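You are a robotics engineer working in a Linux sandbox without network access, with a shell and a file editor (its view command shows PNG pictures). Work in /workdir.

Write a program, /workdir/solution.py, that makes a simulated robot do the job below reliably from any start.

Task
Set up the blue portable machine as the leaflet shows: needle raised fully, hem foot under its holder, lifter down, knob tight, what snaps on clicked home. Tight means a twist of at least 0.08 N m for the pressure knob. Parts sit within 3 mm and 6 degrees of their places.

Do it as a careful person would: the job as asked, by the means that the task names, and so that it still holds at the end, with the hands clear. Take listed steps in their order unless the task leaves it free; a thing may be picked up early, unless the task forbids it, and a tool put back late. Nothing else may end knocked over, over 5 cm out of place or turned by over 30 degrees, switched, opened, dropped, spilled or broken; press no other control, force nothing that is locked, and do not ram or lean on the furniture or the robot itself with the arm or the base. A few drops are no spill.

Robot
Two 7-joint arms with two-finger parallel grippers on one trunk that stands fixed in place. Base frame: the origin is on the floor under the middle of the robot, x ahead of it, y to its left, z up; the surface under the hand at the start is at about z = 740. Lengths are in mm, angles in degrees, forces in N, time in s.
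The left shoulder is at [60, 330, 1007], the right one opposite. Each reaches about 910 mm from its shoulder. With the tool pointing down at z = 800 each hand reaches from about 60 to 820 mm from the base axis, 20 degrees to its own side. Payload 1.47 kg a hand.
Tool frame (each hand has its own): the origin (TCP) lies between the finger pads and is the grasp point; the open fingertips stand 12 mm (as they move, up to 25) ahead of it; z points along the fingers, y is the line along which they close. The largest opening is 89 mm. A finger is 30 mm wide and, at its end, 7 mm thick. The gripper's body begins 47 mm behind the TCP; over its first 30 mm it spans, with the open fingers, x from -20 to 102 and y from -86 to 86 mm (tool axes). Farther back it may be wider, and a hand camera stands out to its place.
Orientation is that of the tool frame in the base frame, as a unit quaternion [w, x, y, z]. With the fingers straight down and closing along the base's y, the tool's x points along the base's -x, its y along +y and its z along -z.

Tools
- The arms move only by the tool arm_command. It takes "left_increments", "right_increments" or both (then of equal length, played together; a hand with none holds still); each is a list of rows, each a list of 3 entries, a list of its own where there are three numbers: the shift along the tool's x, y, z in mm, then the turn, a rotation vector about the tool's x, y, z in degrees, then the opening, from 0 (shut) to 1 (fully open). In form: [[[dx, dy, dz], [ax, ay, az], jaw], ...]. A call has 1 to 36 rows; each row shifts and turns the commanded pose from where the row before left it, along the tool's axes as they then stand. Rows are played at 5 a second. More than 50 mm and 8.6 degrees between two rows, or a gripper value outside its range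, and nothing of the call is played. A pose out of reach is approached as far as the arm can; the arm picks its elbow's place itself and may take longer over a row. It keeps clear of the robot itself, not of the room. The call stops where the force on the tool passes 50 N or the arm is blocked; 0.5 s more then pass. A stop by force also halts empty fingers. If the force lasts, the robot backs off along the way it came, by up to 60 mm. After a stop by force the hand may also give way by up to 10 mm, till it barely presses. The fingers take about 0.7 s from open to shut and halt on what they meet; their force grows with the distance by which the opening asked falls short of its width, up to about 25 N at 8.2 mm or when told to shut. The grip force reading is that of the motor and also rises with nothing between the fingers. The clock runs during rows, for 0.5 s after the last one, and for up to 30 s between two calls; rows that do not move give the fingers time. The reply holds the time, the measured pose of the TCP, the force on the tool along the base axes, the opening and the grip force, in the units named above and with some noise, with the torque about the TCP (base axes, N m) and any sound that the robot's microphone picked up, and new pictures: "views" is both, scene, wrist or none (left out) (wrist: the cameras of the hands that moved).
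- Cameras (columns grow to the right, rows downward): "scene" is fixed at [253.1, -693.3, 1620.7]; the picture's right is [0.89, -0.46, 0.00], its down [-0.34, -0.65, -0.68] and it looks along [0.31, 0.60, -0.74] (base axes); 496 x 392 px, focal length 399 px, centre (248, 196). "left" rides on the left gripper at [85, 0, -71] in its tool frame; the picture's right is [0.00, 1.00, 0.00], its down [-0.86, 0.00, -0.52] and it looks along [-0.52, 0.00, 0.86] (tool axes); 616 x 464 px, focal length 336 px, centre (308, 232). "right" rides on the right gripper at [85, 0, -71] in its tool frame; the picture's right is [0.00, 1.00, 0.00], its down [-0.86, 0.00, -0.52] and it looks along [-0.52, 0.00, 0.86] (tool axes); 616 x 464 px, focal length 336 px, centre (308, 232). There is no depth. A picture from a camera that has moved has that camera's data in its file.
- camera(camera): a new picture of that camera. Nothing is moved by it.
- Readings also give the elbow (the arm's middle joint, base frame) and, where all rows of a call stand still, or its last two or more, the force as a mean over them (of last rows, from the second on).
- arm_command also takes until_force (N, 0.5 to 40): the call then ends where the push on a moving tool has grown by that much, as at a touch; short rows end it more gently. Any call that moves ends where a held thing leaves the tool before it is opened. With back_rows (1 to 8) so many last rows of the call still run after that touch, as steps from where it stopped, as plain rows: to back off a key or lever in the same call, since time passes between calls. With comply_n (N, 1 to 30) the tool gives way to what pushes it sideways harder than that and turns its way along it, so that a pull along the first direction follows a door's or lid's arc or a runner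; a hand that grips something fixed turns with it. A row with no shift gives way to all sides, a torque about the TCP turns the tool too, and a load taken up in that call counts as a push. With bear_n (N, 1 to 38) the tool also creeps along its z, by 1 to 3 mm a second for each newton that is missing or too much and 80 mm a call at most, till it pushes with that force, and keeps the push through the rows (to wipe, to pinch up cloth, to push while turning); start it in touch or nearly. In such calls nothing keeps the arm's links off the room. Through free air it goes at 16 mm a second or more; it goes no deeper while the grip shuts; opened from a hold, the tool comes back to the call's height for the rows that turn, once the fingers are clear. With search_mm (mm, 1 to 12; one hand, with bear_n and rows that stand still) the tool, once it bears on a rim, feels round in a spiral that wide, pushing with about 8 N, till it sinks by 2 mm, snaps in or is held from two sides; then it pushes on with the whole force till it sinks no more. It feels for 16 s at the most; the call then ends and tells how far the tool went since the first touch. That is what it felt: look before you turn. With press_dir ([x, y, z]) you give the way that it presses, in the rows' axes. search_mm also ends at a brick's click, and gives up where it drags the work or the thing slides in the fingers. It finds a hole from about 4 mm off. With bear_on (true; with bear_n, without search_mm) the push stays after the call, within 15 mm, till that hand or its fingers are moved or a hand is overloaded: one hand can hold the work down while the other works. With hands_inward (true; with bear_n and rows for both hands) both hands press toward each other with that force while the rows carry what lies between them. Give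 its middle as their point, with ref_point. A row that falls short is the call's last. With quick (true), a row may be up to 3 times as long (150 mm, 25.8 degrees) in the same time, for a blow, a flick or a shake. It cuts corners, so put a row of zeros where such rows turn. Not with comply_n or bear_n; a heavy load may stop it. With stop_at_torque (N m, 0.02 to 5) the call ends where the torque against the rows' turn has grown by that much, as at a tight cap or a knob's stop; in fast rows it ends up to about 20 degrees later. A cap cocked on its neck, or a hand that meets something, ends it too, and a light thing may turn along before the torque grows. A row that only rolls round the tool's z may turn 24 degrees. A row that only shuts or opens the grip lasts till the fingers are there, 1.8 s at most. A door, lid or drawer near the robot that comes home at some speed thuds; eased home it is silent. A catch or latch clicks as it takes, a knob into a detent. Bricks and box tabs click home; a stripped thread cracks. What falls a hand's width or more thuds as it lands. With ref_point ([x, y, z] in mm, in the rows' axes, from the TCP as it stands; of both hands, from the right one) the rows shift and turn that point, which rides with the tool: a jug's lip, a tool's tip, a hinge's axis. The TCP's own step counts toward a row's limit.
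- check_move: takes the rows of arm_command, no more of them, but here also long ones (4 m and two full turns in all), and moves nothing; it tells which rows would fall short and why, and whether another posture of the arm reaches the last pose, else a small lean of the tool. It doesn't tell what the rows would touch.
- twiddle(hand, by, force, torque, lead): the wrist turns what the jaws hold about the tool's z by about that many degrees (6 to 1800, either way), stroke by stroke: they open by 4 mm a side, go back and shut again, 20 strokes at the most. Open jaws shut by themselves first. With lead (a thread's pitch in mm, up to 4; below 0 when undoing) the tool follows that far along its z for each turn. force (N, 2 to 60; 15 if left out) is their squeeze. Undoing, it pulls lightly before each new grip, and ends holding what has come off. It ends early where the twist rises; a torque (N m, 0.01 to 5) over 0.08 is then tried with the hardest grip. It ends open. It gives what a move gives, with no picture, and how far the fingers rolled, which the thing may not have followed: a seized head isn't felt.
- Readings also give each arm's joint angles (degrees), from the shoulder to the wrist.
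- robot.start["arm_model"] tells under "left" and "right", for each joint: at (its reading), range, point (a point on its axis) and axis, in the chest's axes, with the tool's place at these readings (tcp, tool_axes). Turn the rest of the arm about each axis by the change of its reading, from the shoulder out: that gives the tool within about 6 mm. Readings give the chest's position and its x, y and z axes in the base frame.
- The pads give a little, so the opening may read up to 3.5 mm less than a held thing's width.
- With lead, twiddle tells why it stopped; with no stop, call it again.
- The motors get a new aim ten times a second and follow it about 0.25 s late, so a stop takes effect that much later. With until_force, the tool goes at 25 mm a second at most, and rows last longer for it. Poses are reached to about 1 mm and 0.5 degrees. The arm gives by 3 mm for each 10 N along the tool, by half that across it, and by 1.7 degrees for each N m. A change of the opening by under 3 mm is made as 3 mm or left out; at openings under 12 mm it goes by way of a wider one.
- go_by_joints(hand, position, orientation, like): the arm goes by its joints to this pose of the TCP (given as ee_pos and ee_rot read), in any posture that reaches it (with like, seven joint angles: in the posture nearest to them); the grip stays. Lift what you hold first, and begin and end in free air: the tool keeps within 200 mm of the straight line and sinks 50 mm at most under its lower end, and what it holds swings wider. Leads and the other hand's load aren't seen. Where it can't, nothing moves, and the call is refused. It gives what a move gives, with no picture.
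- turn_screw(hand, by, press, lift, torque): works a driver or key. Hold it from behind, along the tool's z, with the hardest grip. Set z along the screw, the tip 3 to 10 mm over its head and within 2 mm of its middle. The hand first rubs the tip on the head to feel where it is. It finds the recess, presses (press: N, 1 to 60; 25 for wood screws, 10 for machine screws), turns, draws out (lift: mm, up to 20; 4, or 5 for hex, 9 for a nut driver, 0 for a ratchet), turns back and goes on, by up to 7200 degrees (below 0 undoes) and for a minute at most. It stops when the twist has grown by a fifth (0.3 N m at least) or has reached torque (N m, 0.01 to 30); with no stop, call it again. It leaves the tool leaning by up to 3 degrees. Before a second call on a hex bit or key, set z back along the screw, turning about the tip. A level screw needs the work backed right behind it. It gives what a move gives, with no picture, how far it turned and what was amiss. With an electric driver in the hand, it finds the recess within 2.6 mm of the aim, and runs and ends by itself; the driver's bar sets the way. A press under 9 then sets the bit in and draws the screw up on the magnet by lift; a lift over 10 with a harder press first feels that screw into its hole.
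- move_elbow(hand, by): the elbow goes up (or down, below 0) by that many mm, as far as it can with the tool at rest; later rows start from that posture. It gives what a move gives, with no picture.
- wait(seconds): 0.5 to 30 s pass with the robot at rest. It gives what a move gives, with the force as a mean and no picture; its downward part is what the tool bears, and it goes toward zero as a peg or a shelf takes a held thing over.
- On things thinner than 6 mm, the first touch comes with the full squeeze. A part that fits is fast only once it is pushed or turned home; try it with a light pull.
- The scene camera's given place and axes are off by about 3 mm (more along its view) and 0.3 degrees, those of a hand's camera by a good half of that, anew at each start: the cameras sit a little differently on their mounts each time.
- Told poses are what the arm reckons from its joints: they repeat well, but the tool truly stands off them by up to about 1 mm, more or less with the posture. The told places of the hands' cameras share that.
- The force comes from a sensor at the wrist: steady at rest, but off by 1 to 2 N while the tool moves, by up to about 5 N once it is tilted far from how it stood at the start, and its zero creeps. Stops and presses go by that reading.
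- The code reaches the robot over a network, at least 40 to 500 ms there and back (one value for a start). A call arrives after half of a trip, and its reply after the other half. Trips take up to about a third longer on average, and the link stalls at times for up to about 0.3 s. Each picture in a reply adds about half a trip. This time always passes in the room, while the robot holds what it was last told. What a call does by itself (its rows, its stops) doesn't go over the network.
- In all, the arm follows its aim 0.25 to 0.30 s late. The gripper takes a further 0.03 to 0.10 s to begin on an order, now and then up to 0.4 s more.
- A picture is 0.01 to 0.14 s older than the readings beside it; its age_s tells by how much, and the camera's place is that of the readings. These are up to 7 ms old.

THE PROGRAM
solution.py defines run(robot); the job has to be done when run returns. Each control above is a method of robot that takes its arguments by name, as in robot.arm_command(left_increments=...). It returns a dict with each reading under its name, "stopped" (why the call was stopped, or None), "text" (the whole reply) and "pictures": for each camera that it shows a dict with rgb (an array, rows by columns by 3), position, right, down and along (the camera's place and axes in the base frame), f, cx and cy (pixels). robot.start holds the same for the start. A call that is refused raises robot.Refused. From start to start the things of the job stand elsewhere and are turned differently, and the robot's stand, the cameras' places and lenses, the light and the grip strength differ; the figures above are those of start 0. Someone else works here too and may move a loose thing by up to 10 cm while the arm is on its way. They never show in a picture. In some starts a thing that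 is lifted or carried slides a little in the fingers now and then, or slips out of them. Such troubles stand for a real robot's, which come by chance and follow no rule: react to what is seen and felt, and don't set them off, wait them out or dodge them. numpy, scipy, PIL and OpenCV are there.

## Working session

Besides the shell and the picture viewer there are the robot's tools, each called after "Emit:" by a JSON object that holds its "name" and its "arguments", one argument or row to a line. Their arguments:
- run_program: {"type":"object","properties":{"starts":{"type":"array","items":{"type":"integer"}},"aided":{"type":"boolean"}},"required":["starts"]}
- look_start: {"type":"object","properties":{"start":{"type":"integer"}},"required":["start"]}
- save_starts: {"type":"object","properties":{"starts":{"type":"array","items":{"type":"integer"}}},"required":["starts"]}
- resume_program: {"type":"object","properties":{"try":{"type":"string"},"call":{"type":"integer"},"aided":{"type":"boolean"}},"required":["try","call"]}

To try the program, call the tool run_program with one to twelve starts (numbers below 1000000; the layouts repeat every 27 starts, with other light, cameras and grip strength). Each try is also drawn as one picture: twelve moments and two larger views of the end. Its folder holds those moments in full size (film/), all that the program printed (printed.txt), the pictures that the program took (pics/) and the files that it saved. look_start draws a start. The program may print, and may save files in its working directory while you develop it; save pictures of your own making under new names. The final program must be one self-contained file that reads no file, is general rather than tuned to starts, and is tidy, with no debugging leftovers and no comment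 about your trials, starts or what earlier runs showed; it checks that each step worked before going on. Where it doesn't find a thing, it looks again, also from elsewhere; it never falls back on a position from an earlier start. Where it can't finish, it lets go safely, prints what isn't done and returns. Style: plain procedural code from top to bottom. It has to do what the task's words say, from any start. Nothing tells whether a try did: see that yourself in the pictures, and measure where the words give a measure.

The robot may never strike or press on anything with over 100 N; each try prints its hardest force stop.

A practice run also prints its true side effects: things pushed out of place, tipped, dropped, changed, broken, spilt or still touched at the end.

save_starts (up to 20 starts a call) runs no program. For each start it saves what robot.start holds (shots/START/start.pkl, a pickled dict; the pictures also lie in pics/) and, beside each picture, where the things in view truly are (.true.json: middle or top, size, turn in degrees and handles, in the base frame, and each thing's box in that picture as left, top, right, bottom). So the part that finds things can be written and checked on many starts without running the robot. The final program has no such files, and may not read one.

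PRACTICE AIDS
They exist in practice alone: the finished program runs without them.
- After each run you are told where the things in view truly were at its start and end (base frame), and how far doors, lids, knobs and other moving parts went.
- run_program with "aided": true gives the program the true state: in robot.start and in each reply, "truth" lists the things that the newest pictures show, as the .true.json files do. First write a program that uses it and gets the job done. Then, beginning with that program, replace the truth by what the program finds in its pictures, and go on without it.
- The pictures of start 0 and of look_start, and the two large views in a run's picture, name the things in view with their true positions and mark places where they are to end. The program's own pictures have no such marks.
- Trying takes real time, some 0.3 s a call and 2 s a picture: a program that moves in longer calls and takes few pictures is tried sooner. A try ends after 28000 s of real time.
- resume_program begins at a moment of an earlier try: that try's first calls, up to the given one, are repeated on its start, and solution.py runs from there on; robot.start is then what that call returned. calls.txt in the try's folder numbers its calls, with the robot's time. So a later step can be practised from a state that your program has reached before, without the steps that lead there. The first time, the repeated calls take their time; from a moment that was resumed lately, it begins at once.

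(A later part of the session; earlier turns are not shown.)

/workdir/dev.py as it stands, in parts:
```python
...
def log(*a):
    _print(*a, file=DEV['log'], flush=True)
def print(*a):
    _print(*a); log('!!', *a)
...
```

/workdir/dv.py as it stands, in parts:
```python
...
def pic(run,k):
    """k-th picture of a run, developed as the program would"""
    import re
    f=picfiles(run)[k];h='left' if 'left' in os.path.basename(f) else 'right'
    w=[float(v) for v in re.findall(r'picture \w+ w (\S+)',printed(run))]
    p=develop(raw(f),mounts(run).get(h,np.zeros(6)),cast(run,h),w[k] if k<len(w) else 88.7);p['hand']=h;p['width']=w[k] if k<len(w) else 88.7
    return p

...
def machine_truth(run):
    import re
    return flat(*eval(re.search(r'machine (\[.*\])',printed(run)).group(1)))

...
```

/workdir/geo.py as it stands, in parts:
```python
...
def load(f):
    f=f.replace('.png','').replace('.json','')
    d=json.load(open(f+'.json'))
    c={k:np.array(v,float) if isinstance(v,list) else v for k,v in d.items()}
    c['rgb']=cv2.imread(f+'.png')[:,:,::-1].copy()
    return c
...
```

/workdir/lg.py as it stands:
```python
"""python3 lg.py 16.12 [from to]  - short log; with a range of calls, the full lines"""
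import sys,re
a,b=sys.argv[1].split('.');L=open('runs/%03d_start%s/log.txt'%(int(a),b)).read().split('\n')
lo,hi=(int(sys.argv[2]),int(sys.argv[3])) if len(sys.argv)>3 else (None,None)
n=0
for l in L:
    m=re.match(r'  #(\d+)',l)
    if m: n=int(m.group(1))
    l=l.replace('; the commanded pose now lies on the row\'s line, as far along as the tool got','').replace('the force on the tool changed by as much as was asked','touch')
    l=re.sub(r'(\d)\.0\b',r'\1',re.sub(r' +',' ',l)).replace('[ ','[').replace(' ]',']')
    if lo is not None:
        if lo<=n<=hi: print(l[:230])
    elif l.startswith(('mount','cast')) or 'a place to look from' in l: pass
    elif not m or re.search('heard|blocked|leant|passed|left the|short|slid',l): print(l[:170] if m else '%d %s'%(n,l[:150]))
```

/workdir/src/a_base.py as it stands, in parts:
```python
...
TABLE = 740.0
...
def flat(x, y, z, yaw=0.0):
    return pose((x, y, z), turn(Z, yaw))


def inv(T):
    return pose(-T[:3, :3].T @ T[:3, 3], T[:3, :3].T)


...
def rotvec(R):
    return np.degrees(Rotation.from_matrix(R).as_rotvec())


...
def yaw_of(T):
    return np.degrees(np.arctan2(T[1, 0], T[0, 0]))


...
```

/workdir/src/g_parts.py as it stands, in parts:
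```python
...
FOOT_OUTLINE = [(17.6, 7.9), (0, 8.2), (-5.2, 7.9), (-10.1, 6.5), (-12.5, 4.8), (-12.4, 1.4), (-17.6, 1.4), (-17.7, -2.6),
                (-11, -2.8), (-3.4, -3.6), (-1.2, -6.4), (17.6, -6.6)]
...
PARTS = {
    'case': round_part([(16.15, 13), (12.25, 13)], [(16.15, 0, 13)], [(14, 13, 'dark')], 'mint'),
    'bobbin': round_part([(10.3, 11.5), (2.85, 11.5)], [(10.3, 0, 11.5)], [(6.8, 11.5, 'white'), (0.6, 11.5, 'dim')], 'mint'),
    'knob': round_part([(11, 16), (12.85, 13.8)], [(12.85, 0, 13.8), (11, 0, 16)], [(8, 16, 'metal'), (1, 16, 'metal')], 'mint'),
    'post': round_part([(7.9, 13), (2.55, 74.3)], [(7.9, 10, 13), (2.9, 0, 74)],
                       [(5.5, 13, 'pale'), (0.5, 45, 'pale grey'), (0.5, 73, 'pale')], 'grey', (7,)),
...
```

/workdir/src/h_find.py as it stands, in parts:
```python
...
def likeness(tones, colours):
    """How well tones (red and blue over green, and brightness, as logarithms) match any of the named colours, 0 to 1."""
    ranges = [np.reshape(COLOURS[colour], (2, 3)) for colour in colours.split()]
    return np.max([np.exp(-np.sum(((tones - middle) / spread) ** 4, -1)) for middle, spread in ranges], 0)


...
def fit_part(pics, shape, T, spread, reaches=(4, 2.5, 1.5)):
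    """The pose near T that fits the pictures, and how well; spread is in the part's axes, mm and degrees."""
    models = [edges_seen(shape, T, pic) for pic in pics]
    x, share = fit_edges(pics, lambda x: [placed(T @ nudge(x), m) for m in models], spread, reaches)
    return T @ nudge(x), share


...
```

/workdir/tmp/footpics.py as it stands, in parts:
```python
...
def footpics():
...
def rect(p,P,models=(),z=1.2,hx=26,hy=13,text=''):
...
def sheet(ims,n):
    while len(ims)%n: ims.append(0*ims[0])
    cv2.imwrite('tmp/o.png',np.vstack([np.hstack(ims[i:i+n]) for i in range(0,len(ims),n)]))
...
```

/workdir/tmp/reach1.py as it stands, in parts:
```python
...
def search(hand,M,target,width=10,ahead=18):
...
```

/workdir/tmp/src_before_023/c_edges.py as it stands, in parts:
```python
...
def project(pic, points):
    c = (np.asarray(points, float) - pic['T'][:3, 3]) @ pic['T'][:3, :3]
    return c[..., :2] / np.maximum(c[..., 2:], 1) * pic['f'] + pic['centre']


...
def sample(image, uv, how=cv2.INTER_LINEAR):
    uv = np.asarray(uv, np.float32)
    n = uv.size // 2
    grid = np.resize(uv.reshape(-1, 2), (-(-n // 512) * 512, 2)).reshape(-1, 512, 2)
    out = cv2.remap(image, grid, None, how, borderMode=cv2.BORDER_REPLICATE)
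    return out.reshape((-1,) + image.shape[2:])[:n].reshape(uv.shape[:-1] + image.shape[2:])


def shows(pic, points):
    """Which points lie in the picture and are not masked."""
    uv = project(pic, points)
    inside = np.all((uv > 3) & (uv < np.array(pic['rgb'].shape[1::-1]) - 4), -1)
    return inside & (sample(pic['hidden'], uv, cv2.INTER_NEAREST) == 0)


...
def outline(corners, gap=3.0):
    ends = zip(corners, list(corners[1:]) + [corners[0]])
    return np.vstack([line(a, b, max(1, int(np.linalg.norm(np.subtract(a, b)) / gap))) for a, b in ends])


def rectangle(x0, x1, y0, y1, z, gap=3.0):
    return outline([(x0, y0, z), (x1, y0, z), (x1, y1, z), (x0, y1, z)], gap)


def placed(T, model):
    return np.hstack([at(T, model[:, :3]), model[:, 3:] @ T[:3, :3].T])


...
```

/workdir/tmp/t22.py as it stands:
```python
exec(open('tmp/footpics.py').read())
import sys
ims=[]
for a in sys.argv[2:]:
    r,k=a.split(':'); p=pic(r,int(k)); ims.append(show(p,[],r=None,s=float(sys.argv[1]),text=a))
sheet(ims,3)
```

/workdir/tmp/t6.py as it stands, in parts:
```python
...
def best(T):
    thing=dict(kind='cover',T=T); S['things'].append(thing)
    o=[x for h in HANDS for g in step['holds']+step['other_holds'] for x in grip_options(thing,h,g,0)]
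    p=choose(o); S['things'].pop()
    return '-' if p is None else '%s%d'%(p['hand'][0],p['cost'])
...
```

View /workdir/tmp/o.png

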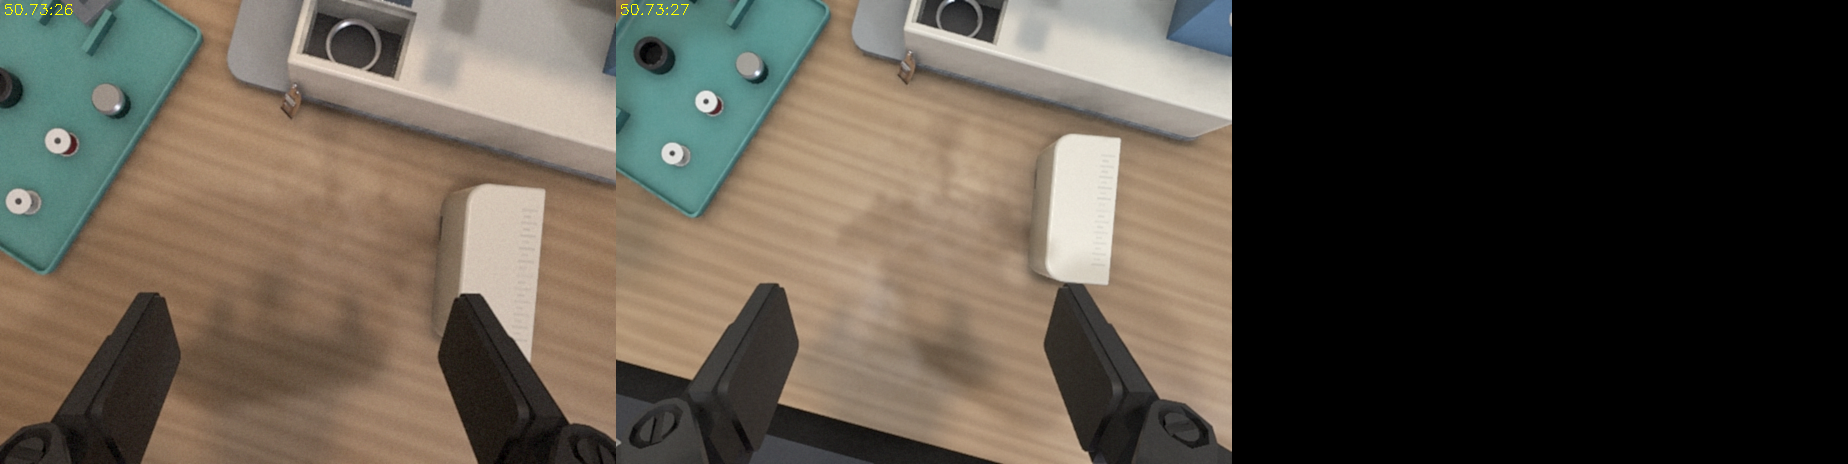

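```bash
cd /workdir; python3 lg.py 44.20 43 118 | grep -E "picture|notice|locate|!!|begin_at the" | cut -c1-190; echo; python3 lg.py 46.46 835 900 | grep -E "picture|notice|locate|!!|begin_at the" | cut -c1-150 | head -12; echo; python3 lg.py 34.5 122 150 | grep -E "picture|notice|locate|!!|begin_at the" | cut -c1-150 | head -12;  python3 lg.py 50.46 70 90 | grep -E "picture|notice|locate|!!|begin_at the" | cut -c1-150 | head -12; cat tmp/footpics.py; cat dv.py
```

```text
!! Trying again: stopped (left hand): the held thing left the tool; the commanded pose is now the measured one
 #50 P7 picture left w 88.9
notice 5.6s extension(427,99,740|-56 0.82)
 #53 P8 picture left w 88.9
notice 5.3s bobbin(554,344,743|0 1.00 red) bobbin(494,350,743|0 1.00 ) extension(428,99,741|-56 0.97) knob(604,322,743|0 0.61)
 #59 P9 picture left w 88.9
notice 5.1s bobbin(555,342,744|0 1.00 red) bobbin(495,348,744|0 1.00 ) case(571,411,743|0 0.94) foot(496,419,753|-5 0.91)
 #65 P10 picture right w 88.9
notice 5.0s 
 #70 P11 picture left w 88.9
notice 1.9s cover(595,134,801|0 0.65) cover(590,201,801|90 0.58)
begin_at the hook cover 0.2s ('left', 'cost 466', 'head -89 lean 50', [-14, 26, 0, 104, 51, 74, -130])
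 #75 P12 picture left w 88.9
notice 0.7s cover(600,223,801|89 0.48)
!! Trying again: the hook cover is not where it was seen
 #78 P13 picture left w 88.9
notice 0.6s cover(595,135,801|-179 0.62) cover(586,226,801|89 0.57)
begin_at the hook cover 0.3s ('left', 'cost 481', 'head -87 lean 43', [-7, 24, -7, 104, 47, 74, -122])
 #82 P14 picture left w 88.9
notice 0.6s cover(604,223,801|88 0.59) cover(596,141,801|-179 0.42)
!! Trying again: the hook cover is not where it was seen
begin_at the hook cover 0.2s ('left', 'cost 478', 'head -88 lean 43', [-17, 27, 6, 99, 42, 72, -118])
 #86 P15 picture left w 88.9
notice 0.7s cover(619,222,801|90 0.60)
!! Trying again: the hook cover is not where it was seen
begin_at the hook cover 0.3s ('left', 'cost 506', 'head -83 lean 48', [-25, 24, 13, 108, 49, 64, -126])
 #90 P16 picture left w 88.9
notice 0.6s cover(616,225,801|91 0.58)
locate cover [615.5 226.7 804.3 4.6 -9.7 91.2] 0.66 
 #93 P17 picture left w 20.9
locate cover [616.7 225.4 800.4 3.2 -7.1 90.9] 0.50 
!! Trying again: the jaws did not shut on the hook cover
begin_at the hook cover 0.1s ('left', 'cost 473', 'head -88 lean 47', [-15, 26, 1, 103, 50, 71, -130])
 #106 P18 picture left w 88.9
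notice 0.7s cover(605,226,801|87 0.57)
locate cover [604.8 224.4 796.9 0.1 5. -91.5] 0.61 
!! Trying again: the hook cover lies otherwise than it seemed
begin_at the hook cover 0.1s ('left', 'cost 167', 'head -91 lean 48', [-12, 32, -4, 94, 48, 80, -126])
 #110 P19 picture left w 88.9
notice 0.6s cover(619,226,801|89 0.58)
!! Trying again: the hook cover is not where it was seen
begin_at the hook cover 0.1s ('left', 'cost 473', 'head -89 lean 56', [-16, 37, -2, 92, 54, 84, -130])
 #114 P20 picture left w 88.9
notice 0.6s cover(620,231,801|89 0.56)
locate cover [620.3 234.2 803.5 7.6 -4.9 89.2] 0.64 
!! Trying again: the hook cover lies otherwise than it seemed
begin_at the hook cover 0.2s ('left', 'cost 494', 'head -87 lean 48', [-10, 31, -7, 96, 51, 78, -126])
 #118 P21 picture left w 88.9
notice 0.5s 
!! Not done: hook cover the hook cover is not where it was seen

!! Trying again: stopped (right hand): the held thing left the tool; the commanded pose is now the measured one
 #840 P102 picture left w 88.8
notice 4.1s foot(541,143,753|-87 0.47)
 #843 P103 picture left w 88.8
notice 2.0s foot(542,145,749|-90 0.52)
 #846 P104 picture left w 88.8
notice 2.3s 
 #850 P105 picture left w 88.8
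notice 2.0s 
 #855 P106 picture right w 88.8
notice 1.9s 
 #858 P107 picture right w 88.8

begin_at the place of the hook cover 0.5s stopped (left hand): the held thing left the tool; the commanded pose is now the measured one
!! Trying again: stopped (left hand): the held thing left the tool; the commanded pose is now the measured one
 #127 P19 picture left w 88.9
notice 4.7s bobbin(525,170,743|0 0.99 ) cover(445,307,740|78 0.80) foot(519,240,756|2 0.74) knob(637,152,743|0 0.68)
begin_at the hook cover 0.2s ('left', 'cost 80', 'head 78 lean 51', [46, 46, -2, 102, 137, -72, -29])
 #131 P20 picture left w 88.9
notice 1.4s cover(445,306,740|77 0.83)
locate cover [446.1 307.8 740.9 -2.7 3.1 78.] 0.94 
 #134 P21 picture left w 17.6
locate cover [446. 307.1 740. 0. -0. 77.8] 0.87 
begin_at the place of the hook cover 0.2s ('left', 'cost 50', 'head 0 lean 51', [60, 38, 1, 107, 92, -44, -46])
 #144 P22 picture left w 5.9
!! Trying again: stopped (left hand): the held thing left the tool; the commanded pose is now the measured one
 #74 P10 picture left w 88.3
notice 4.8s bobbin(468,301,745|0 1.00 red) bobbin(411,319,744|0 0.99 ) cover(616,311,743|-121 0.82) case(499,366,740|0 0.89) knob(512,269,743|0 0.66) 
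begin_at the hem foot 0.2s ('left', 'cost 338', 'head 174 lean 67', [-10, 72, 44, 52, -19, 132, -154])
 #80 P11 picture left w 88.3
notice 2.4s bobbin(411,319,744|0 0.99 ) foot(464,233,742|174 0.79)
locate foot [467.2 233.7 756. -0. -0. 174.2] 0.46 
 #83 P12 picture left w 24
locate foot [464.1 233.6 740. -0. 0. 175.] 0.81 
!! Trying again: the fingers met something on their way to the hem foot
begin_at the hem foot 0.1s ('left', 'cost 341', 'head 174 lean 66', [-10, 71, 43, 52, -19, 132, -154])
from dv import *
import re
def footpics():
    out=[]
    for d in sorted(glob.glob('runs/0[2-9][0-9]_*')):
        if not os.path.exists(d+'/log.txt'): continue
        r='%d.%s'%(int(d[5:8]),d.split('start')[1])
        L=open(d+'/log.txt').read()
        i=L.find('fit hem foot')
        if i<0 or int(d[5:8])<25: continue
        L=L[i:]; j=L.find('=====',10); L=L[:j] if j>0 else L
        lines=L.split('\n')
        for k,l in enumerate(lines):
            m=re.search(r'P(\d+) picture',l)
            if m:
                tag=lines[k+1].split(' ')[0]
                out.append((r,int(m.group(1)),tag,lines[k+1],lines[k+2]))
    return out
def machine_at(r,k):
    L=printed(r); L=L[:L.find(' P%d picture'%k)]
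    m=re.findall(r'marks .* M \[(.*)\] (\S+)',L)[-1]
    return flat(*map(float,m[0].split()),float(m[1]))
def rect(p,P,models=(),z=1.2,hx=26,hy=13,text=''):
    xs=np.arange(hx,-hx,-0.1); ys=np.arange(hy,-hy,-0.1)
    grid=np.stack(np.broadcast_arrays(xs[:,None],ys[None,:],z),-1)
    im=sample(p['rgb'],project(p,at(P,grid)),cv2.INTER_CUBIC)[:,:,::-1]
    im=np.clip(255*(im/255.*1.3)**0.75,0,255).astype(np.uint8).copy()
    for m in models:
        for x,y,_ in at(inv(P),on_level(p,project(p,m[:,:3]),P[2,3]+z)): cv2.circle(im,(int((hy-y)*10),int((hx-x)*10)),1,(0,255,0),-1)
    cv2.putText(im,text,(2,14),0,0.5,(0,255,255),1)
    return im
def sheet(ims,n):
    while len(ims)%n: ims.append(0*ims[0])
    cv2.imwrite('tmp/o.png',np.vstack([np.hstack(ims[i:i+n]) for i in range(0,len(ims),n)]))
def allfoot(r):
    L=printed(r); i=L.find('fit hem foot'); L=L[i:]; j=L.find('=====',10); L=L[:j]
    lines=L.split('\n'); ims=[]
    for k,l in enumerate(lines):
        m=re.search(r'#(\d+) P(\d+) picture',l)
        if not m: continue
        n=int(m.group(2)); p=pic(r,n); lean=np.degrees(np.arccos(-p['tool'][2,2]))
        if lines[k+1].startswith('held') and lean>60:
            P=p['tool']@inv(hold(11,1,lean,2)['G'])
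        elif lines[k+1].startswith('foot offset'):
            P=machine_at(r,n)@flat(47,0,BED)
        else: continue
        ims.append(rect(p,P,[placed(P,PARTS['foot']['edges'])],text='%s #%s w%.1f'%(r,m.group(1),p['width'])))
    return ims
"""offline helpers"""
import json,glob,pickle,os,sys
import numpy as np,cv2
from geo import tile
def source(names=None):
    fs=sorted(glob.glob('/workdir/src/[a-y]_*.py'))
    return ''.join(open(f).read() for f in fs)
exec(compile(source(),'src','exec'))
def raw(f):
    f=f.replace('.png','').replace('.json','')
    d=json.load(open(f+'.json'));d['rgb']=cv2.imread(f+'.png')[:,:,::-1].copy();return d
def rawn(run,n,h='*'):
    return raw(glob.glob(f'/workdir/runs/{run:03d}_*/pics/{n:03d}_{h}.png')[0])
def simple(d,x=np.zeros(6)):
    u,s,vt=np.linalg.svd(np.array([d['right'],d['down'],d['along']]).T)
    return dict(rgb=d['rgb'],T=pose(d['position'],u@vt)@nudge(x),f=d['f'],centre=vec(d['cx']-.5,d['cy']-.5),soft=cv2.GaussianBlur(d['rgb'].astype(np.float32),(0,0),0.7),hidden=np.zeros(d['rgb'].shape[:2],np.uint8))
def show(pic,models=(),ctr=None,r=50,s=6,gain=1.2,text=None):
    if isinstance(models,np.ndarray): models=[models]
    uvs=[project(pic,m[...,:3].reshape(-1,3)) for m in models]
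    if r is None:
        o=np.zeros(2);size=(int(616*s),int(464*s))
    else:
        if ctr is None: ctr=(uvs[0].max(0)+uvs[0].min(0))/2
        o=np.round(ctr)-r;size=(int(2*r*s),int(2*r*s))
    im=cv2.warpAffine(pic['rgb'][:,:,::-1],np.array([[s,0,-o[0]*s],[0,s,-o[1]*s]],float),size,flags=cv2.INTER_CUBIC)
    im=np.clip(255*(im/255.*gain)**0.8,0,255).astype(np.uint8)
    for uv,col in zip(uvs,[(0,255,0),(255,0,255),(0,255,255),(255,255,0),(0,0,255)]*9):
        for p in np.clip((uv-o)*s,-9999,9999): cv2.circle(im,(int(round(p[0]*8)),int(round(p[1]*8))),8,col,-1,cv2.LINE_AA,3)
    if text: cv2.putText(im,str(text),(3,14),0,0.5,(0,255,255),1)
    return im
np.set_printoptions(precision=2,suppress=True,linewidth=160)
def rdir(run):
    if isinstance(run,str) and '.' in run: a,b=run.split('.'); return '/workdir/runs/%03d_start%d'%(int(a),int(b))
    return glob.glob('/workdir/runs/%03d_*'%int(run))[0]
def picfiles(run): return sorted([f for f in glob.glob(rdir(run)+'/pics/*.png') if not os.path.basename(f).startswith('000_')],key=lambda f:int(os.path.basename(f).split('_')[0]))
def printed(run): return open(rdir(run)+("/log.txt" if os.path.exists(rdir(run)+"/log.txt") else "/printed.txt")).read()
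def mounts(run):
    import re
    return {h:np.array(eval(v)) for h,v in re.findall(r'mount (\w+) (\[.*\])',printed(run))}
def pic(run,k):
    """k-th picture of a run, developed as the program would"""
    import re
    f=picfiles(run)[k];h='left' if 'left' in os.path.basename(f) else 'right'
    w=[float(v) for v in re.findall(r'picture \w+ w (\S+)',printed(run))]
    p=develop(raw(f),mounts(run).get(h,np.zeros(6)),cast(run,h),w[k] if k<len(w) else 88.7);p['hand']=h;p['width']=w[k] if k<len(w) else 88.7
    return p

def truthof(run,k=None):
    """all things seen (latest) up to picture k"""
    T={}
    for f in sorted(glob.glob(rdir(run)+'/truth_*.json'),key=lambda f:int(f.split('_')[-1][:-5])):
        for t in json.load(open(f)):
            if not any(np.allclose(t['centre'],u['centre'],atol=2) for u in T.get(t['name'],[])): T.setdefault(t['name'],[]).append(t)
    return T
def machine_truth(run):
    import re
    return flat(*eval(re.search(r'machine (\[.*\])',printed(run)).group(1)))

import functools
@functools.lru_cache(None)
def cast(run,h):
    import re
    m=re.search(r'cast %s (\[.*\])'%h,printed(run))
    if m: return np.array(eval(m.group(1)))
    f=[f for f in picfiles(run) if h in os.path.basename(f)][0]
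    return colour_cast(develop(raw(f),np.zeros(6),np.zeros(3),88.7))
NAMES={'bobbin case':'case','wound bobbin':'bobbin','unwound bobbin':'bobbin','pressure knob':'knob','spool post':'post','spool felt':'felt','cotton reel':'reel','spool cap':'cap','rolled hem foot':'foot','hook cover':'cover','bed extension':'extension'}
```

```bash
cd /workdir; tmp/r.sh tmp/t22.py 1 44.20:7 44.20:8 44.20:11 46.46:102 46.46:103 50.46:11 2>&1 | tail -3; cat tmp/r.sh
```

```text
#!/bin/bash
cd /workdir && python3 -c "import sys; sys.path.insert(0,'/workdir'); sys.argv=sys.argv[1:]; exec(open(sys.argv[0]).read())" "$@"
```

View /workdir/tmp/o.png

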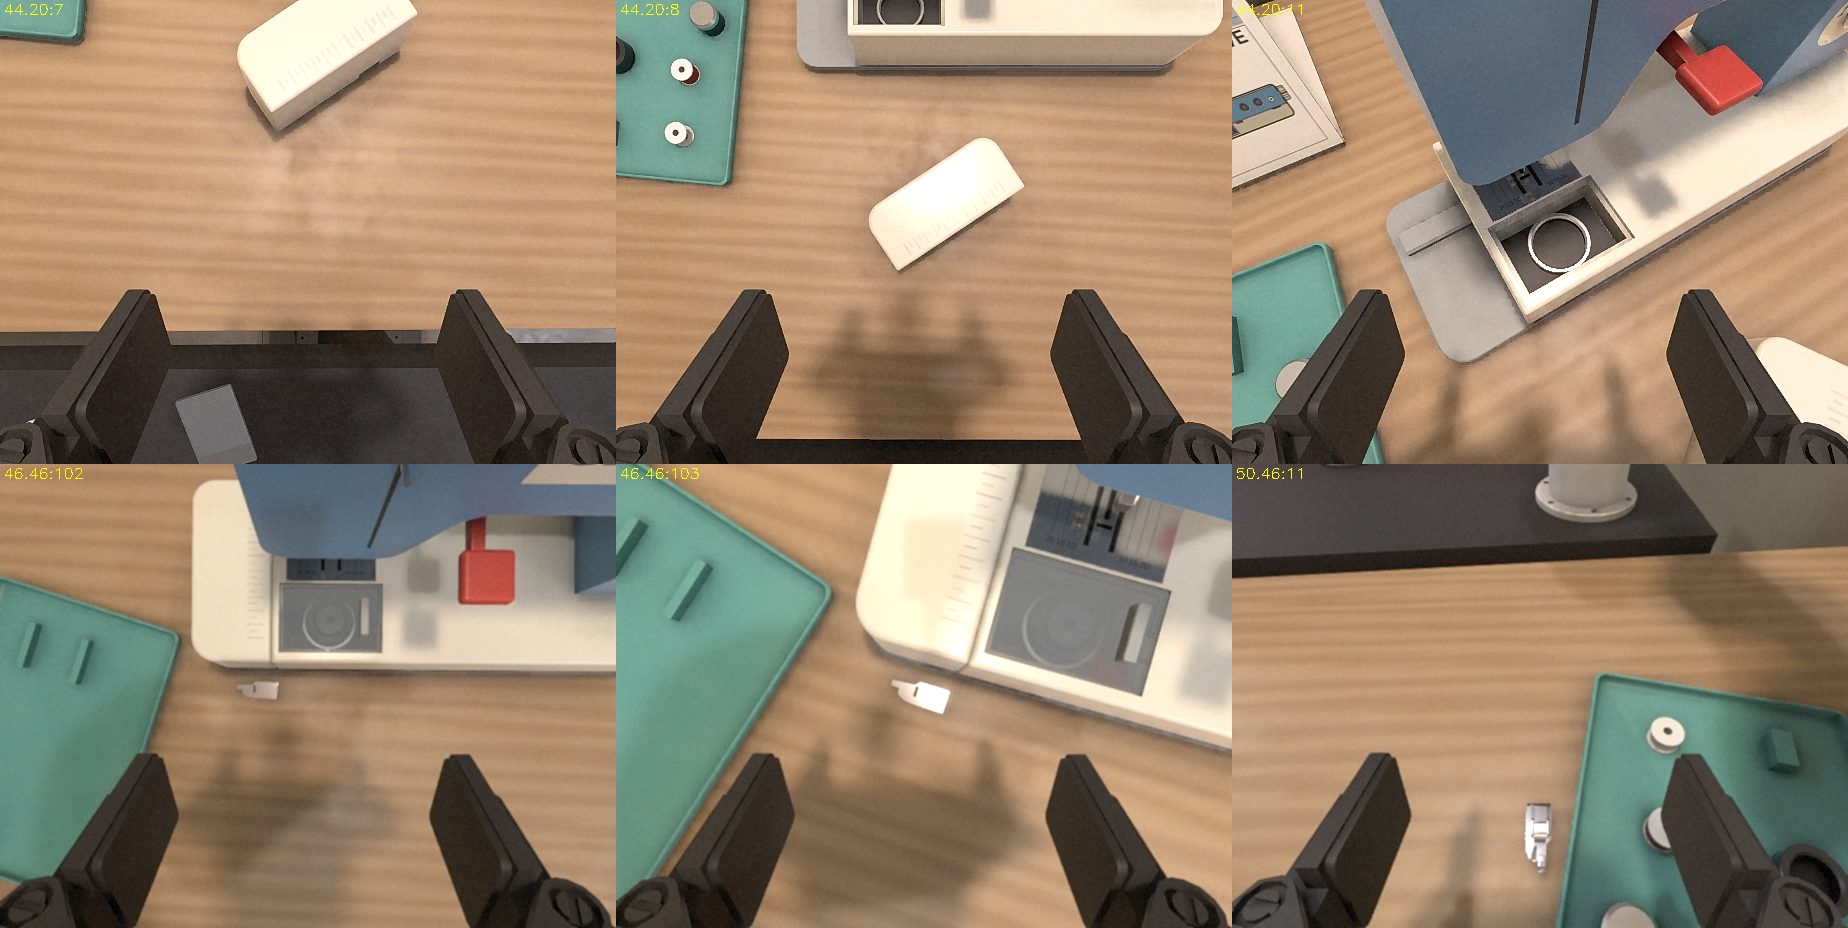

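```bash
cd /workdir; cat src/c_edges.py src/f_camera.py; python3 - <<'E'
import json,glob
for f in sorted(glob.glob('shots/*/pics/*scene*.true.json'))[:3]:
    for t in json.load(open(f)):
        if any(k in t['name'] for k in ('foot','tray','table','cover','desk','bench')): print(f.split('/')[1],{k:v for k,v in t.items() if k!='box'})
E
```

```text
# ---------------------------------------------------------------- edge models in pictures

def project(pic, points):
    c = (np.asarray(points, float) - pic['T'][:3, 3]) @ pic['T'][:3, :3]
    return c[..., :2] / np.maximum(c[..., 2:], 1) * pic['f'] + pic['centre']


def on_level(pic, uv, z):
    """Where the rays through these pixels meet the level z."""
    uv = (np.asarray(uv, float) - pic['centre']) / pic['f']
    d = np.concatenate([uv, np.ones(uv.shape[:-1] + (1,))], -1) @ pic['T'][:3, :3].T
    return pic['T'][:3, 3] + d * ((z - pic['T'][2, 3]) / np.minimum(d[..., 2:], -1e-3))


def sample(image, uv, how=cv2.INTER_LINEAR):
    uv = np.asarray(uv, np.float32)
    n = uv.size // 2
    grid = np.resize(uv.reshape(-1, 2), (-(-n // 512) * 512, 2)).reshape(-1, 512, 2)
    out = cv2.remap(image, grid, None, how, borderMode=cv2.BORDER_REPLICATE)
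    return out.reshape((-1,) + image.shape[2:])[:n].reshape(uv.shape[:-1] + image.shape[2:])


def shows(pic, points):
    """Which points lie in the picture and are not masked."""
    uv = project(pic, points)
    inside = np.all((uv > 3) & (uv < np.array(pic['rgb'].shape[1::-1]) - 4), -1)
    return inside & (sample(pic['hidden'], uv, cv2.INTER_NEAREST) == 0)


def arc(centre, r, n=36, start=0, end=360, u=X, v=Y):
    """Edge points on a circle; each row holds a point and the edge's direction there."""
    a = np.radians(start + (np.arange(n) + 0.5) * (end - start) / n)[:, None]
    return np.hstack([centre + r * (np.cos(a) * u + np.sin(a) * v), np.cos(a) * v - np.sin(a) * u])


def line(a, b, n=10):
    a, b = np.array(a, float), np.array(b, float)
    return np.hstack([a + (b - a) * (np.arange(n)[:, None] + 1) / (n + 1), np.tile(unit(b - a), (n, 1))])


def outline(corners, gap=3.0):
    ends = zip(corners, list(corners[1:]) + [corners[0]])
    return np.vstack([line(a, b, max(1, int(np.linalg.norm(np.subtract(a, b)) / gap))) for a, b in ends])


def rectangle(x0, x1, y0, y1, z, gap=3.0):
    return outline([(x0, y0, z), (x1, y0, z), (x1, y1, z), (x0, y1, z)], gap)


def placed(T, model):
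    return np.hstack([at(T, model[:, :3]), model[:, 3:] @ T[:3, :3].T])


def across(pic, model):
    """Pixels of a model's points, and the picture's directions along and across the edge."""
    uv = project(pic, model[..., :3])
    along = project(pic, model[..., :3] + 0.1 * model[..., 3:]) - uv
    along /= np.linalg.norm(along, axis=-1, keepdims=True) + 1e-9
    return uv, along, along[..., ::-1] * (-1, 1)


def nearest_edges(pic, model, reach):
    """For each model point the best edge within reach (pixels): its place, normal and strength."""
    uv, along, normal = across(pic, model)
    s = np.arange(-reach - 1, reach + 1.01, 0.25)
    grid = uv[:, None] + normal[:, None] * s[:, None]
    profile = sum(sample(pic['soft'], grid + k * along[:, None], cv2.INTER_CUBIC) for k in (-1, 0, 1)) / 3
    step = np.linalg.norm(profile[:, 4:] - profile[:, :-4], axis=2)
    s = s[2:-2]
    peak = (step[:, 1:-1] >= step[:, :-2]) & (step[:, 1:-1] >= step[:, 2:])
    score = peak * np.sqrt(step[:, 1:-1]) * np.exp(-0.5 * (s[1:-1] / reach) ** 2)
    rows, i = np.arange(len(uv)), score.argmax(1) + 1
    a, b, c = step[rows, i - 1], step[rows, i], step[rows, i + 1]
    offset = s[i] + np.clip(0.125 * (a - c) / np.minimum(a - 2 * b + c, -1e-6), -0.25, 0.25)
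    shade = np.linalg.norm(profile[rows, i + 2], axis=1)
    return uv + normal * offset[:, None], normal, (score.max(1) > 0) * b / np.sqrt(shade + 30)


def fit_edges(pics, models, spread, reaches=(4, 2.5, 1.5), start=None):
    """Fit parameters, each expected within its spread of zero, so that models(x) lie on the pictures' edges.

    Gives the parameters and the share of the visible model points that found their edge."""
    spread = np.array(spread, float)
    x = np.zeros(len(spread)) if start is None else np.array(start, float)
    for reach in reaches:
        found, visible = [], 0
        for pic, model in zip(pics, models(x)):
            uv, normal, strength = nearest_edges(pic, model, reach)
            seen = shows(pic, model[:, :3])
            found.append((uv, normal, seen & (strength > 0.35)))
            visible += seen.sum()

        def misses(x):
            return np.concatenate([np.sum((project(pic, model[ok, :3]) - uv[ok]) * normal[ok], 1)
                                   for pic, model, (uv, normal, ok) in zip(pics, models(x), found)])

        for _ in range(3):
            miss = misses(x)
            J = np.array([(misses(x + d * 0.01) - miss) / 0.01 for d in np.eye(len(x))]).T
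            weight = 1 / (1 + (miss / max(0.4, reach / 4)) ** 2)
            x = x - np.linalg.solve(J.T * weight @ J + np.diag(spread ** -2.0), J.T @ (weight * miss) + x / spread ** 2)
    return x, np.sum(np.abs(misses(x)) < 0.8) / max(visible, 12)


# ---------------------------------------------------------------- the hand cameras

MOUNT = pose((85, 0, -70.8), np.array([[0, 1, 0], [-0.856, 0, -0.517], [-0.517, 0, 0.856]]).T)
OPEN_FINGERS = np.vstack([line(np.multiply(a, (1, s, 1)), np.multiply(b, (1, s, 1)), n) for s in (1, -1) for a, b, n in (
    ((-11.2, 44.35, 10.95), (11.2, 44.35, 10.95), 14), ((-14.15, 44.35, 7), (-14.15, 44.35, -22), 20),
    ((14.72, 52.28, 8.8), (14.72, 52.28, -1.2), 8), ((14.12, 46.85, 12.16), (14.12, 51.78, 12.16), 8),
    ((14.72, 53.2, -8), (14.72, 53.2, -23), 10))])


def veil(pic, corners):
    """Mark the outline of these points as hiding what lies behind."""
    hull = cv2.convexHull(np.clip(project(pic, corners), -9999, 9999).round().astype(np.int32))
    cv2.fillConvexPoly(pic['hidden'], hull, 1)
    cv2.polylines(pic['hidden'], [hull], True, 1, 5)


def corners_of(x0, x1, y0, y1, z0, z1):
    return np.array([(x, y, z) for x in (x0, x1) for y in (y0, y1) for z in (z0, z1)], float)


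def colour_cast(pic):
    """How far the camera's tones are off, judged by the wooden table."""
    tones = pic['tone'][::4, ::4].reshape(-1, 3)
    wood = (np.abs(tones[:, 0] - 0.3) < 0.22) & (np.abs(tones[:, 1] + 0.45) < 0.25)
    return np.median(tones[wood], 0) - vec(0.27, -0.37, 0) if wood.mean() > 0.05 else np.zeros(3)


def develop(raw, mount, cast, width):
    """A picture with its camera's true pose, the tool's pose, its tones and a mask of the fingers."""
    axes = Rotation.from_matrix(np.array([raw['right'], raw['down'], raw['along']]).T).as_matrix()
    told = pose(raw['position'], axes)
    rgb = np.ascontiguousarray(raw['rgb'][..., :3], np.uint8)
    pic = dict(rgb=rgb, soft=cv2.GaussianBlur(rgb.astype(np.float32), (0, 0), 0.7), f=raw['f'],
               centre=vec(raw['cx'], raw['cy']) - 0.5, T=told @ nudge(mount), tool=told @ inv(MOUNT),
               hidden=np.zeros(rgb.shape[:2], np.uint8))
    r, g, b = np.moveaxis(pic['soft'] + 4, -1, 0)
    pic['tone'] = (np.log(np.dstack([r / g, b / g, (r + g + b) / 335])) - cast).astype(np.float32)
    w, tip = width / 2, tip_depth(width)
    for side in (1, -1):
        for y0, y1, z0, z1 in ((w, w + 8, tip - 40, tip), (w + 2, w + 11, tip - 40, tip - 14), (w - 2, w + 60, tip - 62, tip - 38)):
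            veil(pic, at(pic['tool'], corners_of(-15.5, 15.5, side * y0, side * y1, z0, z1)))
    return pic


def look(hand):
    play(hand, [np.zeros(6)])
    return develop(S['robot'].camera(camera=hand)['pictures'][hand], S[hand]['mount'], S[hand]['cast'], S[hand]['width'])


def edge_support(pic, models, blur=1.0):
    """For each of many placed models, how much of it lies on edges of the picture (0 to 1)."""
    image = np.log(cv2.GaussianBlur(pic['soft'], (0, 0), blur) + 20)
    uv, along, normal = across(pic, models)
    cross = np.linalg.norm(sample(image, uv + blur * normal) - sample(image, uv - blur * normal), axis=-1)
    length = np.linalg.norm(sample(image, uv + blur * along) - sample(image, uv - blur * along), axis=-1)
    return np.mean(np.tanh(np.maximum(cross - length, 0) / 0.2) * shows(pic, models[..., :3]), -1)


def mount_error(pic):
    """How the camera truly sits on the hand, from the outline of the open fingers; None if they are not clear."""
    pic = dict(pic, T=MOUNT, hidden=0 * pic['hidden'])

    def fingers(x):
        return placed(MOUNT @ inv(MOUNT @ nudge(x)), OPEN_FINGERS)

    grid = [vec(a, b, c, 0, 0, 0) for a in range(-4, 5) for b in range(-4, 5) for c in range(-6, 7, 2)]
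    first = grid[np.argmax(edge_support(pic, np.array([fingers(x) for x in grid]), 1.5))]
    x, share = fit_edges([pic], lambda x: [fingers(x)], [2, 2, 3, 0.17, 0.17, 0.17], start=first)
    return x if share > 0.85 else None
Traceback (most recent call last):
  File "<stdin>", line 4, in <module>
  File "<stdin>", line 4, in <genexpr>
TypeError: string indices must be integers, not 'str'
```

```bash
cd /workdir; f=$(ls shots/*/pics/*scene*.true.json | head -1); python3 - <<E
import json
d=json.load(open('$f'))
print(type(d), d.keys() if isinstance(d,dict) else '')
for t in (d['things'] if isinstance(d,dict) else d):
    print({k:v for k,v in t.items() if k not in('box',)})
E
ls shots | tr '\n' ' '
```

```text
<class 'dict'> dict_keys(['time_s', 'things'])
{'name': 'bobbin case', 'centre': [637.0, 330.0, 750.0], 'size': [33.0, 33.0, 13.0], 'yaw': -69.0, 'tilt': 0, 'foot_top_z': [744.0, 757.0]}
{'name': 'wound bobbin', 'centre': [652.0, 260.0, 750.0], 'size': [21.0, 20.0, 12.0], 'yaw': -69.0, 'tilt': 0, 'foot_top_z': [744.0, 755.0]}
{'name': 'bed extension', 'centre': [412.0, -81.0, 765.0], 'size': [57.0, 130.0, 50.0], 'yaw': 164.0, 'tilt': 0, 'foot_top_z': [740.0, 790.0]}
{'name': 'rolled hem foot', 'centre': [566.0, 304.0, 758.0], 'size': [15.0, 37.0, 5.0], 'yaw': -69.0, 'tilt': 0, 'foot_top_z': [756.0, 761.0]}
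{'name': 'spool felt', 'centre': [559.0, -401.0, 754.0], 'size': [30.0, 29.0, 5.0], 'yaw': -67.0, 'tilt': 0, 'foot_top_z': [752.0, 757.0]}
{'name': 'cotton reel', 'centre': [675.0, -353.0, 765.0], 'size': [30.0, 29.0, 42.0], 'yaw': -67.0, 'tilt': 0, 'foot_top_z': [744.0, 786.0]}
{'name': 'spool felt', 'centre': [584.0, -461.0, 754.0], 'size': [30.0, 29.0, 5.0], 'yaw': -67.0, 'tilt': 0, 'foot_top_z': [752.0, 757.0]}
{'name': 'cotton reel', 'centre': [700.0, -413.0, 765.0], 'size': [30.0, 29.0, 42.0], 'yaw': -67.0, 'tilt': 0, 'foot_top_z': [744.0, 786.0]}
{'name': 'hook cover', 'centre': [853.0, 69.0, 746.0], 'size': [73.0, 48.0, 12.0], 'yaw': -155.0, 'tilt': 0, 'foot_top_z': [740.0, 752.0]}
{'name': 'unwound bobbin', 'centre': [596.0, 239.0, 750.0], 'size': [21.0, 20.0, 12.0], 'yaw': -69.0, 'tilt': 0, 'foot_top_z': [744.0, 755.0]}
{'name': 'pressure knob', 'centre': [707.0, 263.0, 752.0], 'size': [26.0, 26.0, 16.0], 'yaw': -69.0, 'tilt': 0, 'foot_top_z': [744.0, 760.0]}
{'name': 'spool post', 'centre': [730.0, -330.0, 784.0], 'size': [16.0, 16.0, 75.0], 'yaw': -67.0, 'tilt': 0, 'foot_top_z': [747.0, 822.0]}
{'name': 'spool cap', 'centre': [616.0, -377.0, 751.0], 'size': [32.0, 30.0, 14.0], 'yaw': -67.0, 'tilt': 0, 'foot_top_z': [744.0, 758.0]}
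{'name': 'spool post', 'centre': [749.0, -376.0, 784.0], 'size': [16.0, 16.0, 75.0], 'yaw': -67.0, 'tilt': 0, 'foot_top_z': [747.0, 822.0]}
{'name': 'spool cap', 'centre': [641.0, -437.0, 751.0], 'size': [32.0, 30.0, 14.0], 'yaw': -67.0, 'tilt': 0, 'foot_top_z': [744.0, 758.0]}
{'name': 'balance wheel', 'centre': [698.0, -239.0, 926.0], 'handles': [[698.0, -239.0, 926.0]], 'moves': 'turns', 'axis': [0.0, -1.0, 0.0], 'pivot': [698.0, -239.0, 926.0], 'now': -0.0, 'shut_open': [0.0, 200.0]}
0 1 10 11 12 13 14 15 16 17 18 19 2 3 4 5 6 7 8 9 
```

```bash
cd /workdir; cat > tmp/t60.py <<'E'
from dv import *
for d in sorted(glob.glob('runs/04[67]_*')):
    r='%d.%s'%(int(d[5:8]),d.split('start')[1])
    M=machine_truth(r); best=[]
    for k in range(0,7):
        p=pic(r,k)
        xs=np.arange(150,420,2.)
        for y in (-200,-100,0,100,200):
            pts=np.c_[xs,0*xs+y,0*xs+TABLE]
            ok=shows(p,pts); w=likeness(sample(p['tone'],project(p,pts)),'wood')>0.3
            for i in range(8,len(xs)-8):
                if ok[i-8:i+8].all() and w[i:i+8].all() and not w[i-8:i].any(): best.append((y,xs[i])); break
    print(r,M[:2,3],sorted(set(best)))
E
tmp/r.sh tmp/t60.py | sed 's/np.float64//g'
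```

```text
46.32 [593.5  -14.39] [(-200, (196.0)), (-100, (196.0)), (0, (196.0)), (100, (196.0)), (200, (196.0))]
46.36 [641.67 135.51] [(-200, (244.0)), (-100, (246.0)), (0, (244.0)), (100, (244.0)), (200, (242.0)), (200, (244.0))]
46.38 [593.27  37.44] [(-200, (196.0)), (-100, (196.0)), (0, (198.0)), (100, (196.0)), (200, (196.0))]
46.39 [592.03  35.85] [(-200, (194.0)), (-100, (198.0)), (0, (198.0)), (100, (196.0)), (200, (196.0))]
46.40 [642.41  86.23] [(-200, (244.0)), (0, (246.0)), (100, (246.0)), (200, (244.0)), (200, (246.0))]
46.41 [642.65  85.78] [(-200, (246.0)), (0, (244.0)), (100, (244.0)), (200, (244.0))]
46.42 [593.48 185.42] [(-200, (196.0)), (100, (198.0)), (200, (196.0)), (200, (198.0))]
46.46 [592.3   86.68] [(-200, (196.0)), (0, (196.0)), (100, (196.0)), (200, (194.0)), (200, (196.0))]
46.48 [592.23 -13.75] [(-200, (194.0)), (-100, (196.0)), (0, (196.0)), (100, (196.0)), (200, (196.0))]
46.50 [593.5  186.36] [(-200, (194.0)), (-100, (194.0)), (100, (198.0)), (200, (196.0)), (200, (198.0))]
47.52 [642.71  36.25] [(-200, (244.0)), (-100, (246.0)), (0, (246.0)), (100, (244.0)), (200, (244.0))]
47.53 [593.18 135.47] [(-200, (198.0)), (100, (196.0)), (200, (194.0)), (200, (196.0))]
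47.54 [641.78  36.8 ] [(-200, (244.0)), (-100, (246.0)), (0, (246.0)), (100, (246.0)), (200, (246.0))]
47.55 [593.52  84.93] [(-200, (198.0)), (-100, (294.0)), (0, (196.0)), (100, (196.0)), (200, (196.0))]
47.56 [593.17 -14.73] [(-200, (196.0)), (-200, (354.0)), (-100, (196.0)), (0, (198.0)), (100, (196.0)), (200, (196.0))]
47.64 [592.88  37.11] [(-200, (194.0)), (-100, (196.0)), (0, (196.0)), (100, (196.0)), (200, (196.0))]
47.71 [643.24  85.49] [(-200, (246.0)), (0, (246.0)), (100, (246.0)), (200, (244.0)), (200, (246.0))]
47.73 [592.4  86. ] [(-200, (194.0)), (0, (194.0)), (100, (192.0)), (100, (194.0)), (200, (192.0)), (200, (194.0))]
47.78 [642.25  36.63] [(-200, (244.0)), (-100, (248.0)), (0, (248.0)), (100, (248.0)), (200, (246.0))]
47.84 [644.44 137.73] [(-200, (248.0)), (-100, (246.0)), (0, (246.0)), (100, (246.0)), (200, (244.0))]
```

```bash
cd /workdir; cat > tmp/t61.py <<'E'
import re,glob,collections
tot=collections.Counter(); near=collections.Counter(); lst=[]
for d in sorted(glob.glob('runs/04[5-7]_*')):
    L=open(d+'/log.txt').read(); mx=float(re.search(r'machine \[([\d.]+)',L).group(1))
    for sec in L.split('=====')[1:]:
        name=re.sub(r' call.*','',sec.split('\n')[0]).strip()
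        held=False; t0=None; tp=None; lo=999; pend=[]
        for l in sec.split('\n'):
            m=re.match(r'  #(\d+) t(\d+) (\w) \[(.*?)\] F .* w (\S+)(.*)',l)
            if m:
                p=[float(v) for v in m.group(4).split()]; t=int(m.group(2)); pend.append((p,t-(tp or t),m.group(1))); tp=t
            if l.startswith('locate'): pend=[]; held=True
            if l.startswith('begin_at the place') or l.startswith('begin_at a bare'):
                if held:
                    for p,dt,n in pend:
                        tot[name]+=dt
                        if p[0]-mx<-300: near[name]+=dt; lst.append((d[5:],name,n,round(p[0]-mx)))
                held=False; pend=[]
for k in tot: print(k,tot[k]//28,near[k])
print(lst[:60])
E
python3 tmp/t61.py
```

```text
fit bobbin case 17 0
fit wound bobbin 16 0
fit hook cover 27 11
fit bed extension 25 15
fit empty bobbin 20 0
fit pressure knob 18 0
fit left spool post 22 0
fit right spool post 22 0
fit left felt 19 0
fit right felt 16 0
fit red reel 20 0
fit yellow reel 17 0
fit left spool cap 18 0
fit right spool cap 16 0
fit hem foot 23 14
[('045_start43', 'fit hook cover', '110', -307), ('045_start45', 'fit bed extension', '185', -316), ('045_start51', 'fit hook cover', '146', -325), ('045_start51', 'fit hook cover', '147', -417), ('045_start51', 'fit hook cover', '148', -417), ('045_start51', 'fit bed extension', '227', -302), ('045_start51', 'fit bed extension', '228', -473), ('045_start51', 'fit bed extension', '229', -474), ('045_start57', 'fit hook cover', '157', -327), ('045_start57', 'fit hook cover', '158', -312), ('045_start60', 'fit bed extension', '181', -304), ('046_start38', 'fit bed extension', '172', -314), ('046_start39', 'fit bed extension', '179', -321), ('046_start50', 'fit hook cover', '114', -341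), ('047_start73', 'fit hem foot', '831', -399), ('047_start73', 'fit hem foot', '832', -399), ('047_start73', 'fit hem foot', '834', -400), ('047_start73', 'fit hem foot', '835', -410), ('047_start73', 'fit hem foot', '836', -415), ('047_start73', 'fit hem foot', '837', -406), ('047_start73', 'fit hem foot', '838', -373), ('047_start73', 'fit hem foot', '839', -313)]
```

```bash
cd /workdir; cat > tmp/t62.py <<'E'
exec(open('tmp/footpics.py').read())
sole=dict(PARTS['foot'])
sole['edges']=np.vstack([outline([(x,-y,4) for x,y in FOOT_OUTLINE],1.2),rectangle(-3.2,-1.1,-3.4,3.3,4,1)]); sole['level']=4
ims=[]
for r,ks,T in (('50.73',(10,11,12),flat(499.3,156.7,740,-29)),('46.46',(102,103),flat(541,144,740,-88))):
    ps=[pic(r,k) for k in ks]
    best=max((fit_part(ps,sole,T@flat(dx,dy,0),(3,3,3,6,6,4),(7,4,2.5,1.5)) for dx in (-3,0,3) for dy in (-2,0,2)),key=lambda f:f[1])
    Q=best[0]; print(r,Q[:3,3],rotvec((inv(flat(0,0,0,yaw_of(Q)))@Q)[:3,:3]),yaw_of(Q),best[1])
    for p in ps:
        ims.append(rect(p,flat(*Q[:3,3],yaw_of(Q)),[placed(Q,sole['edges'])],z=4,text=r))
for r,k,T in (('50.73',9,flat(371.7,88.3,740,60.4)),('50.73',8,flat(371.5,88.2,740,59.8)),('50.46',12,flat(464.1,233.6,740,175))):
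    ims.append(rect(pic(r,k),T,[placed(T,PARTS['foot']['edges'])],text=r))
sheet(ims,8)
E
tmp/r.sh tmp/t62.py
```

```text
50.73 [500.75 157.75 739.41] [-2.7  -7.77 -0.18] -32.02802783740961 0.7565543071161048
46.46 [544.22 145.47 740.44] [-0.39 -0.29 -0.  ] -93.2131707012822 0.9606741573033708
```

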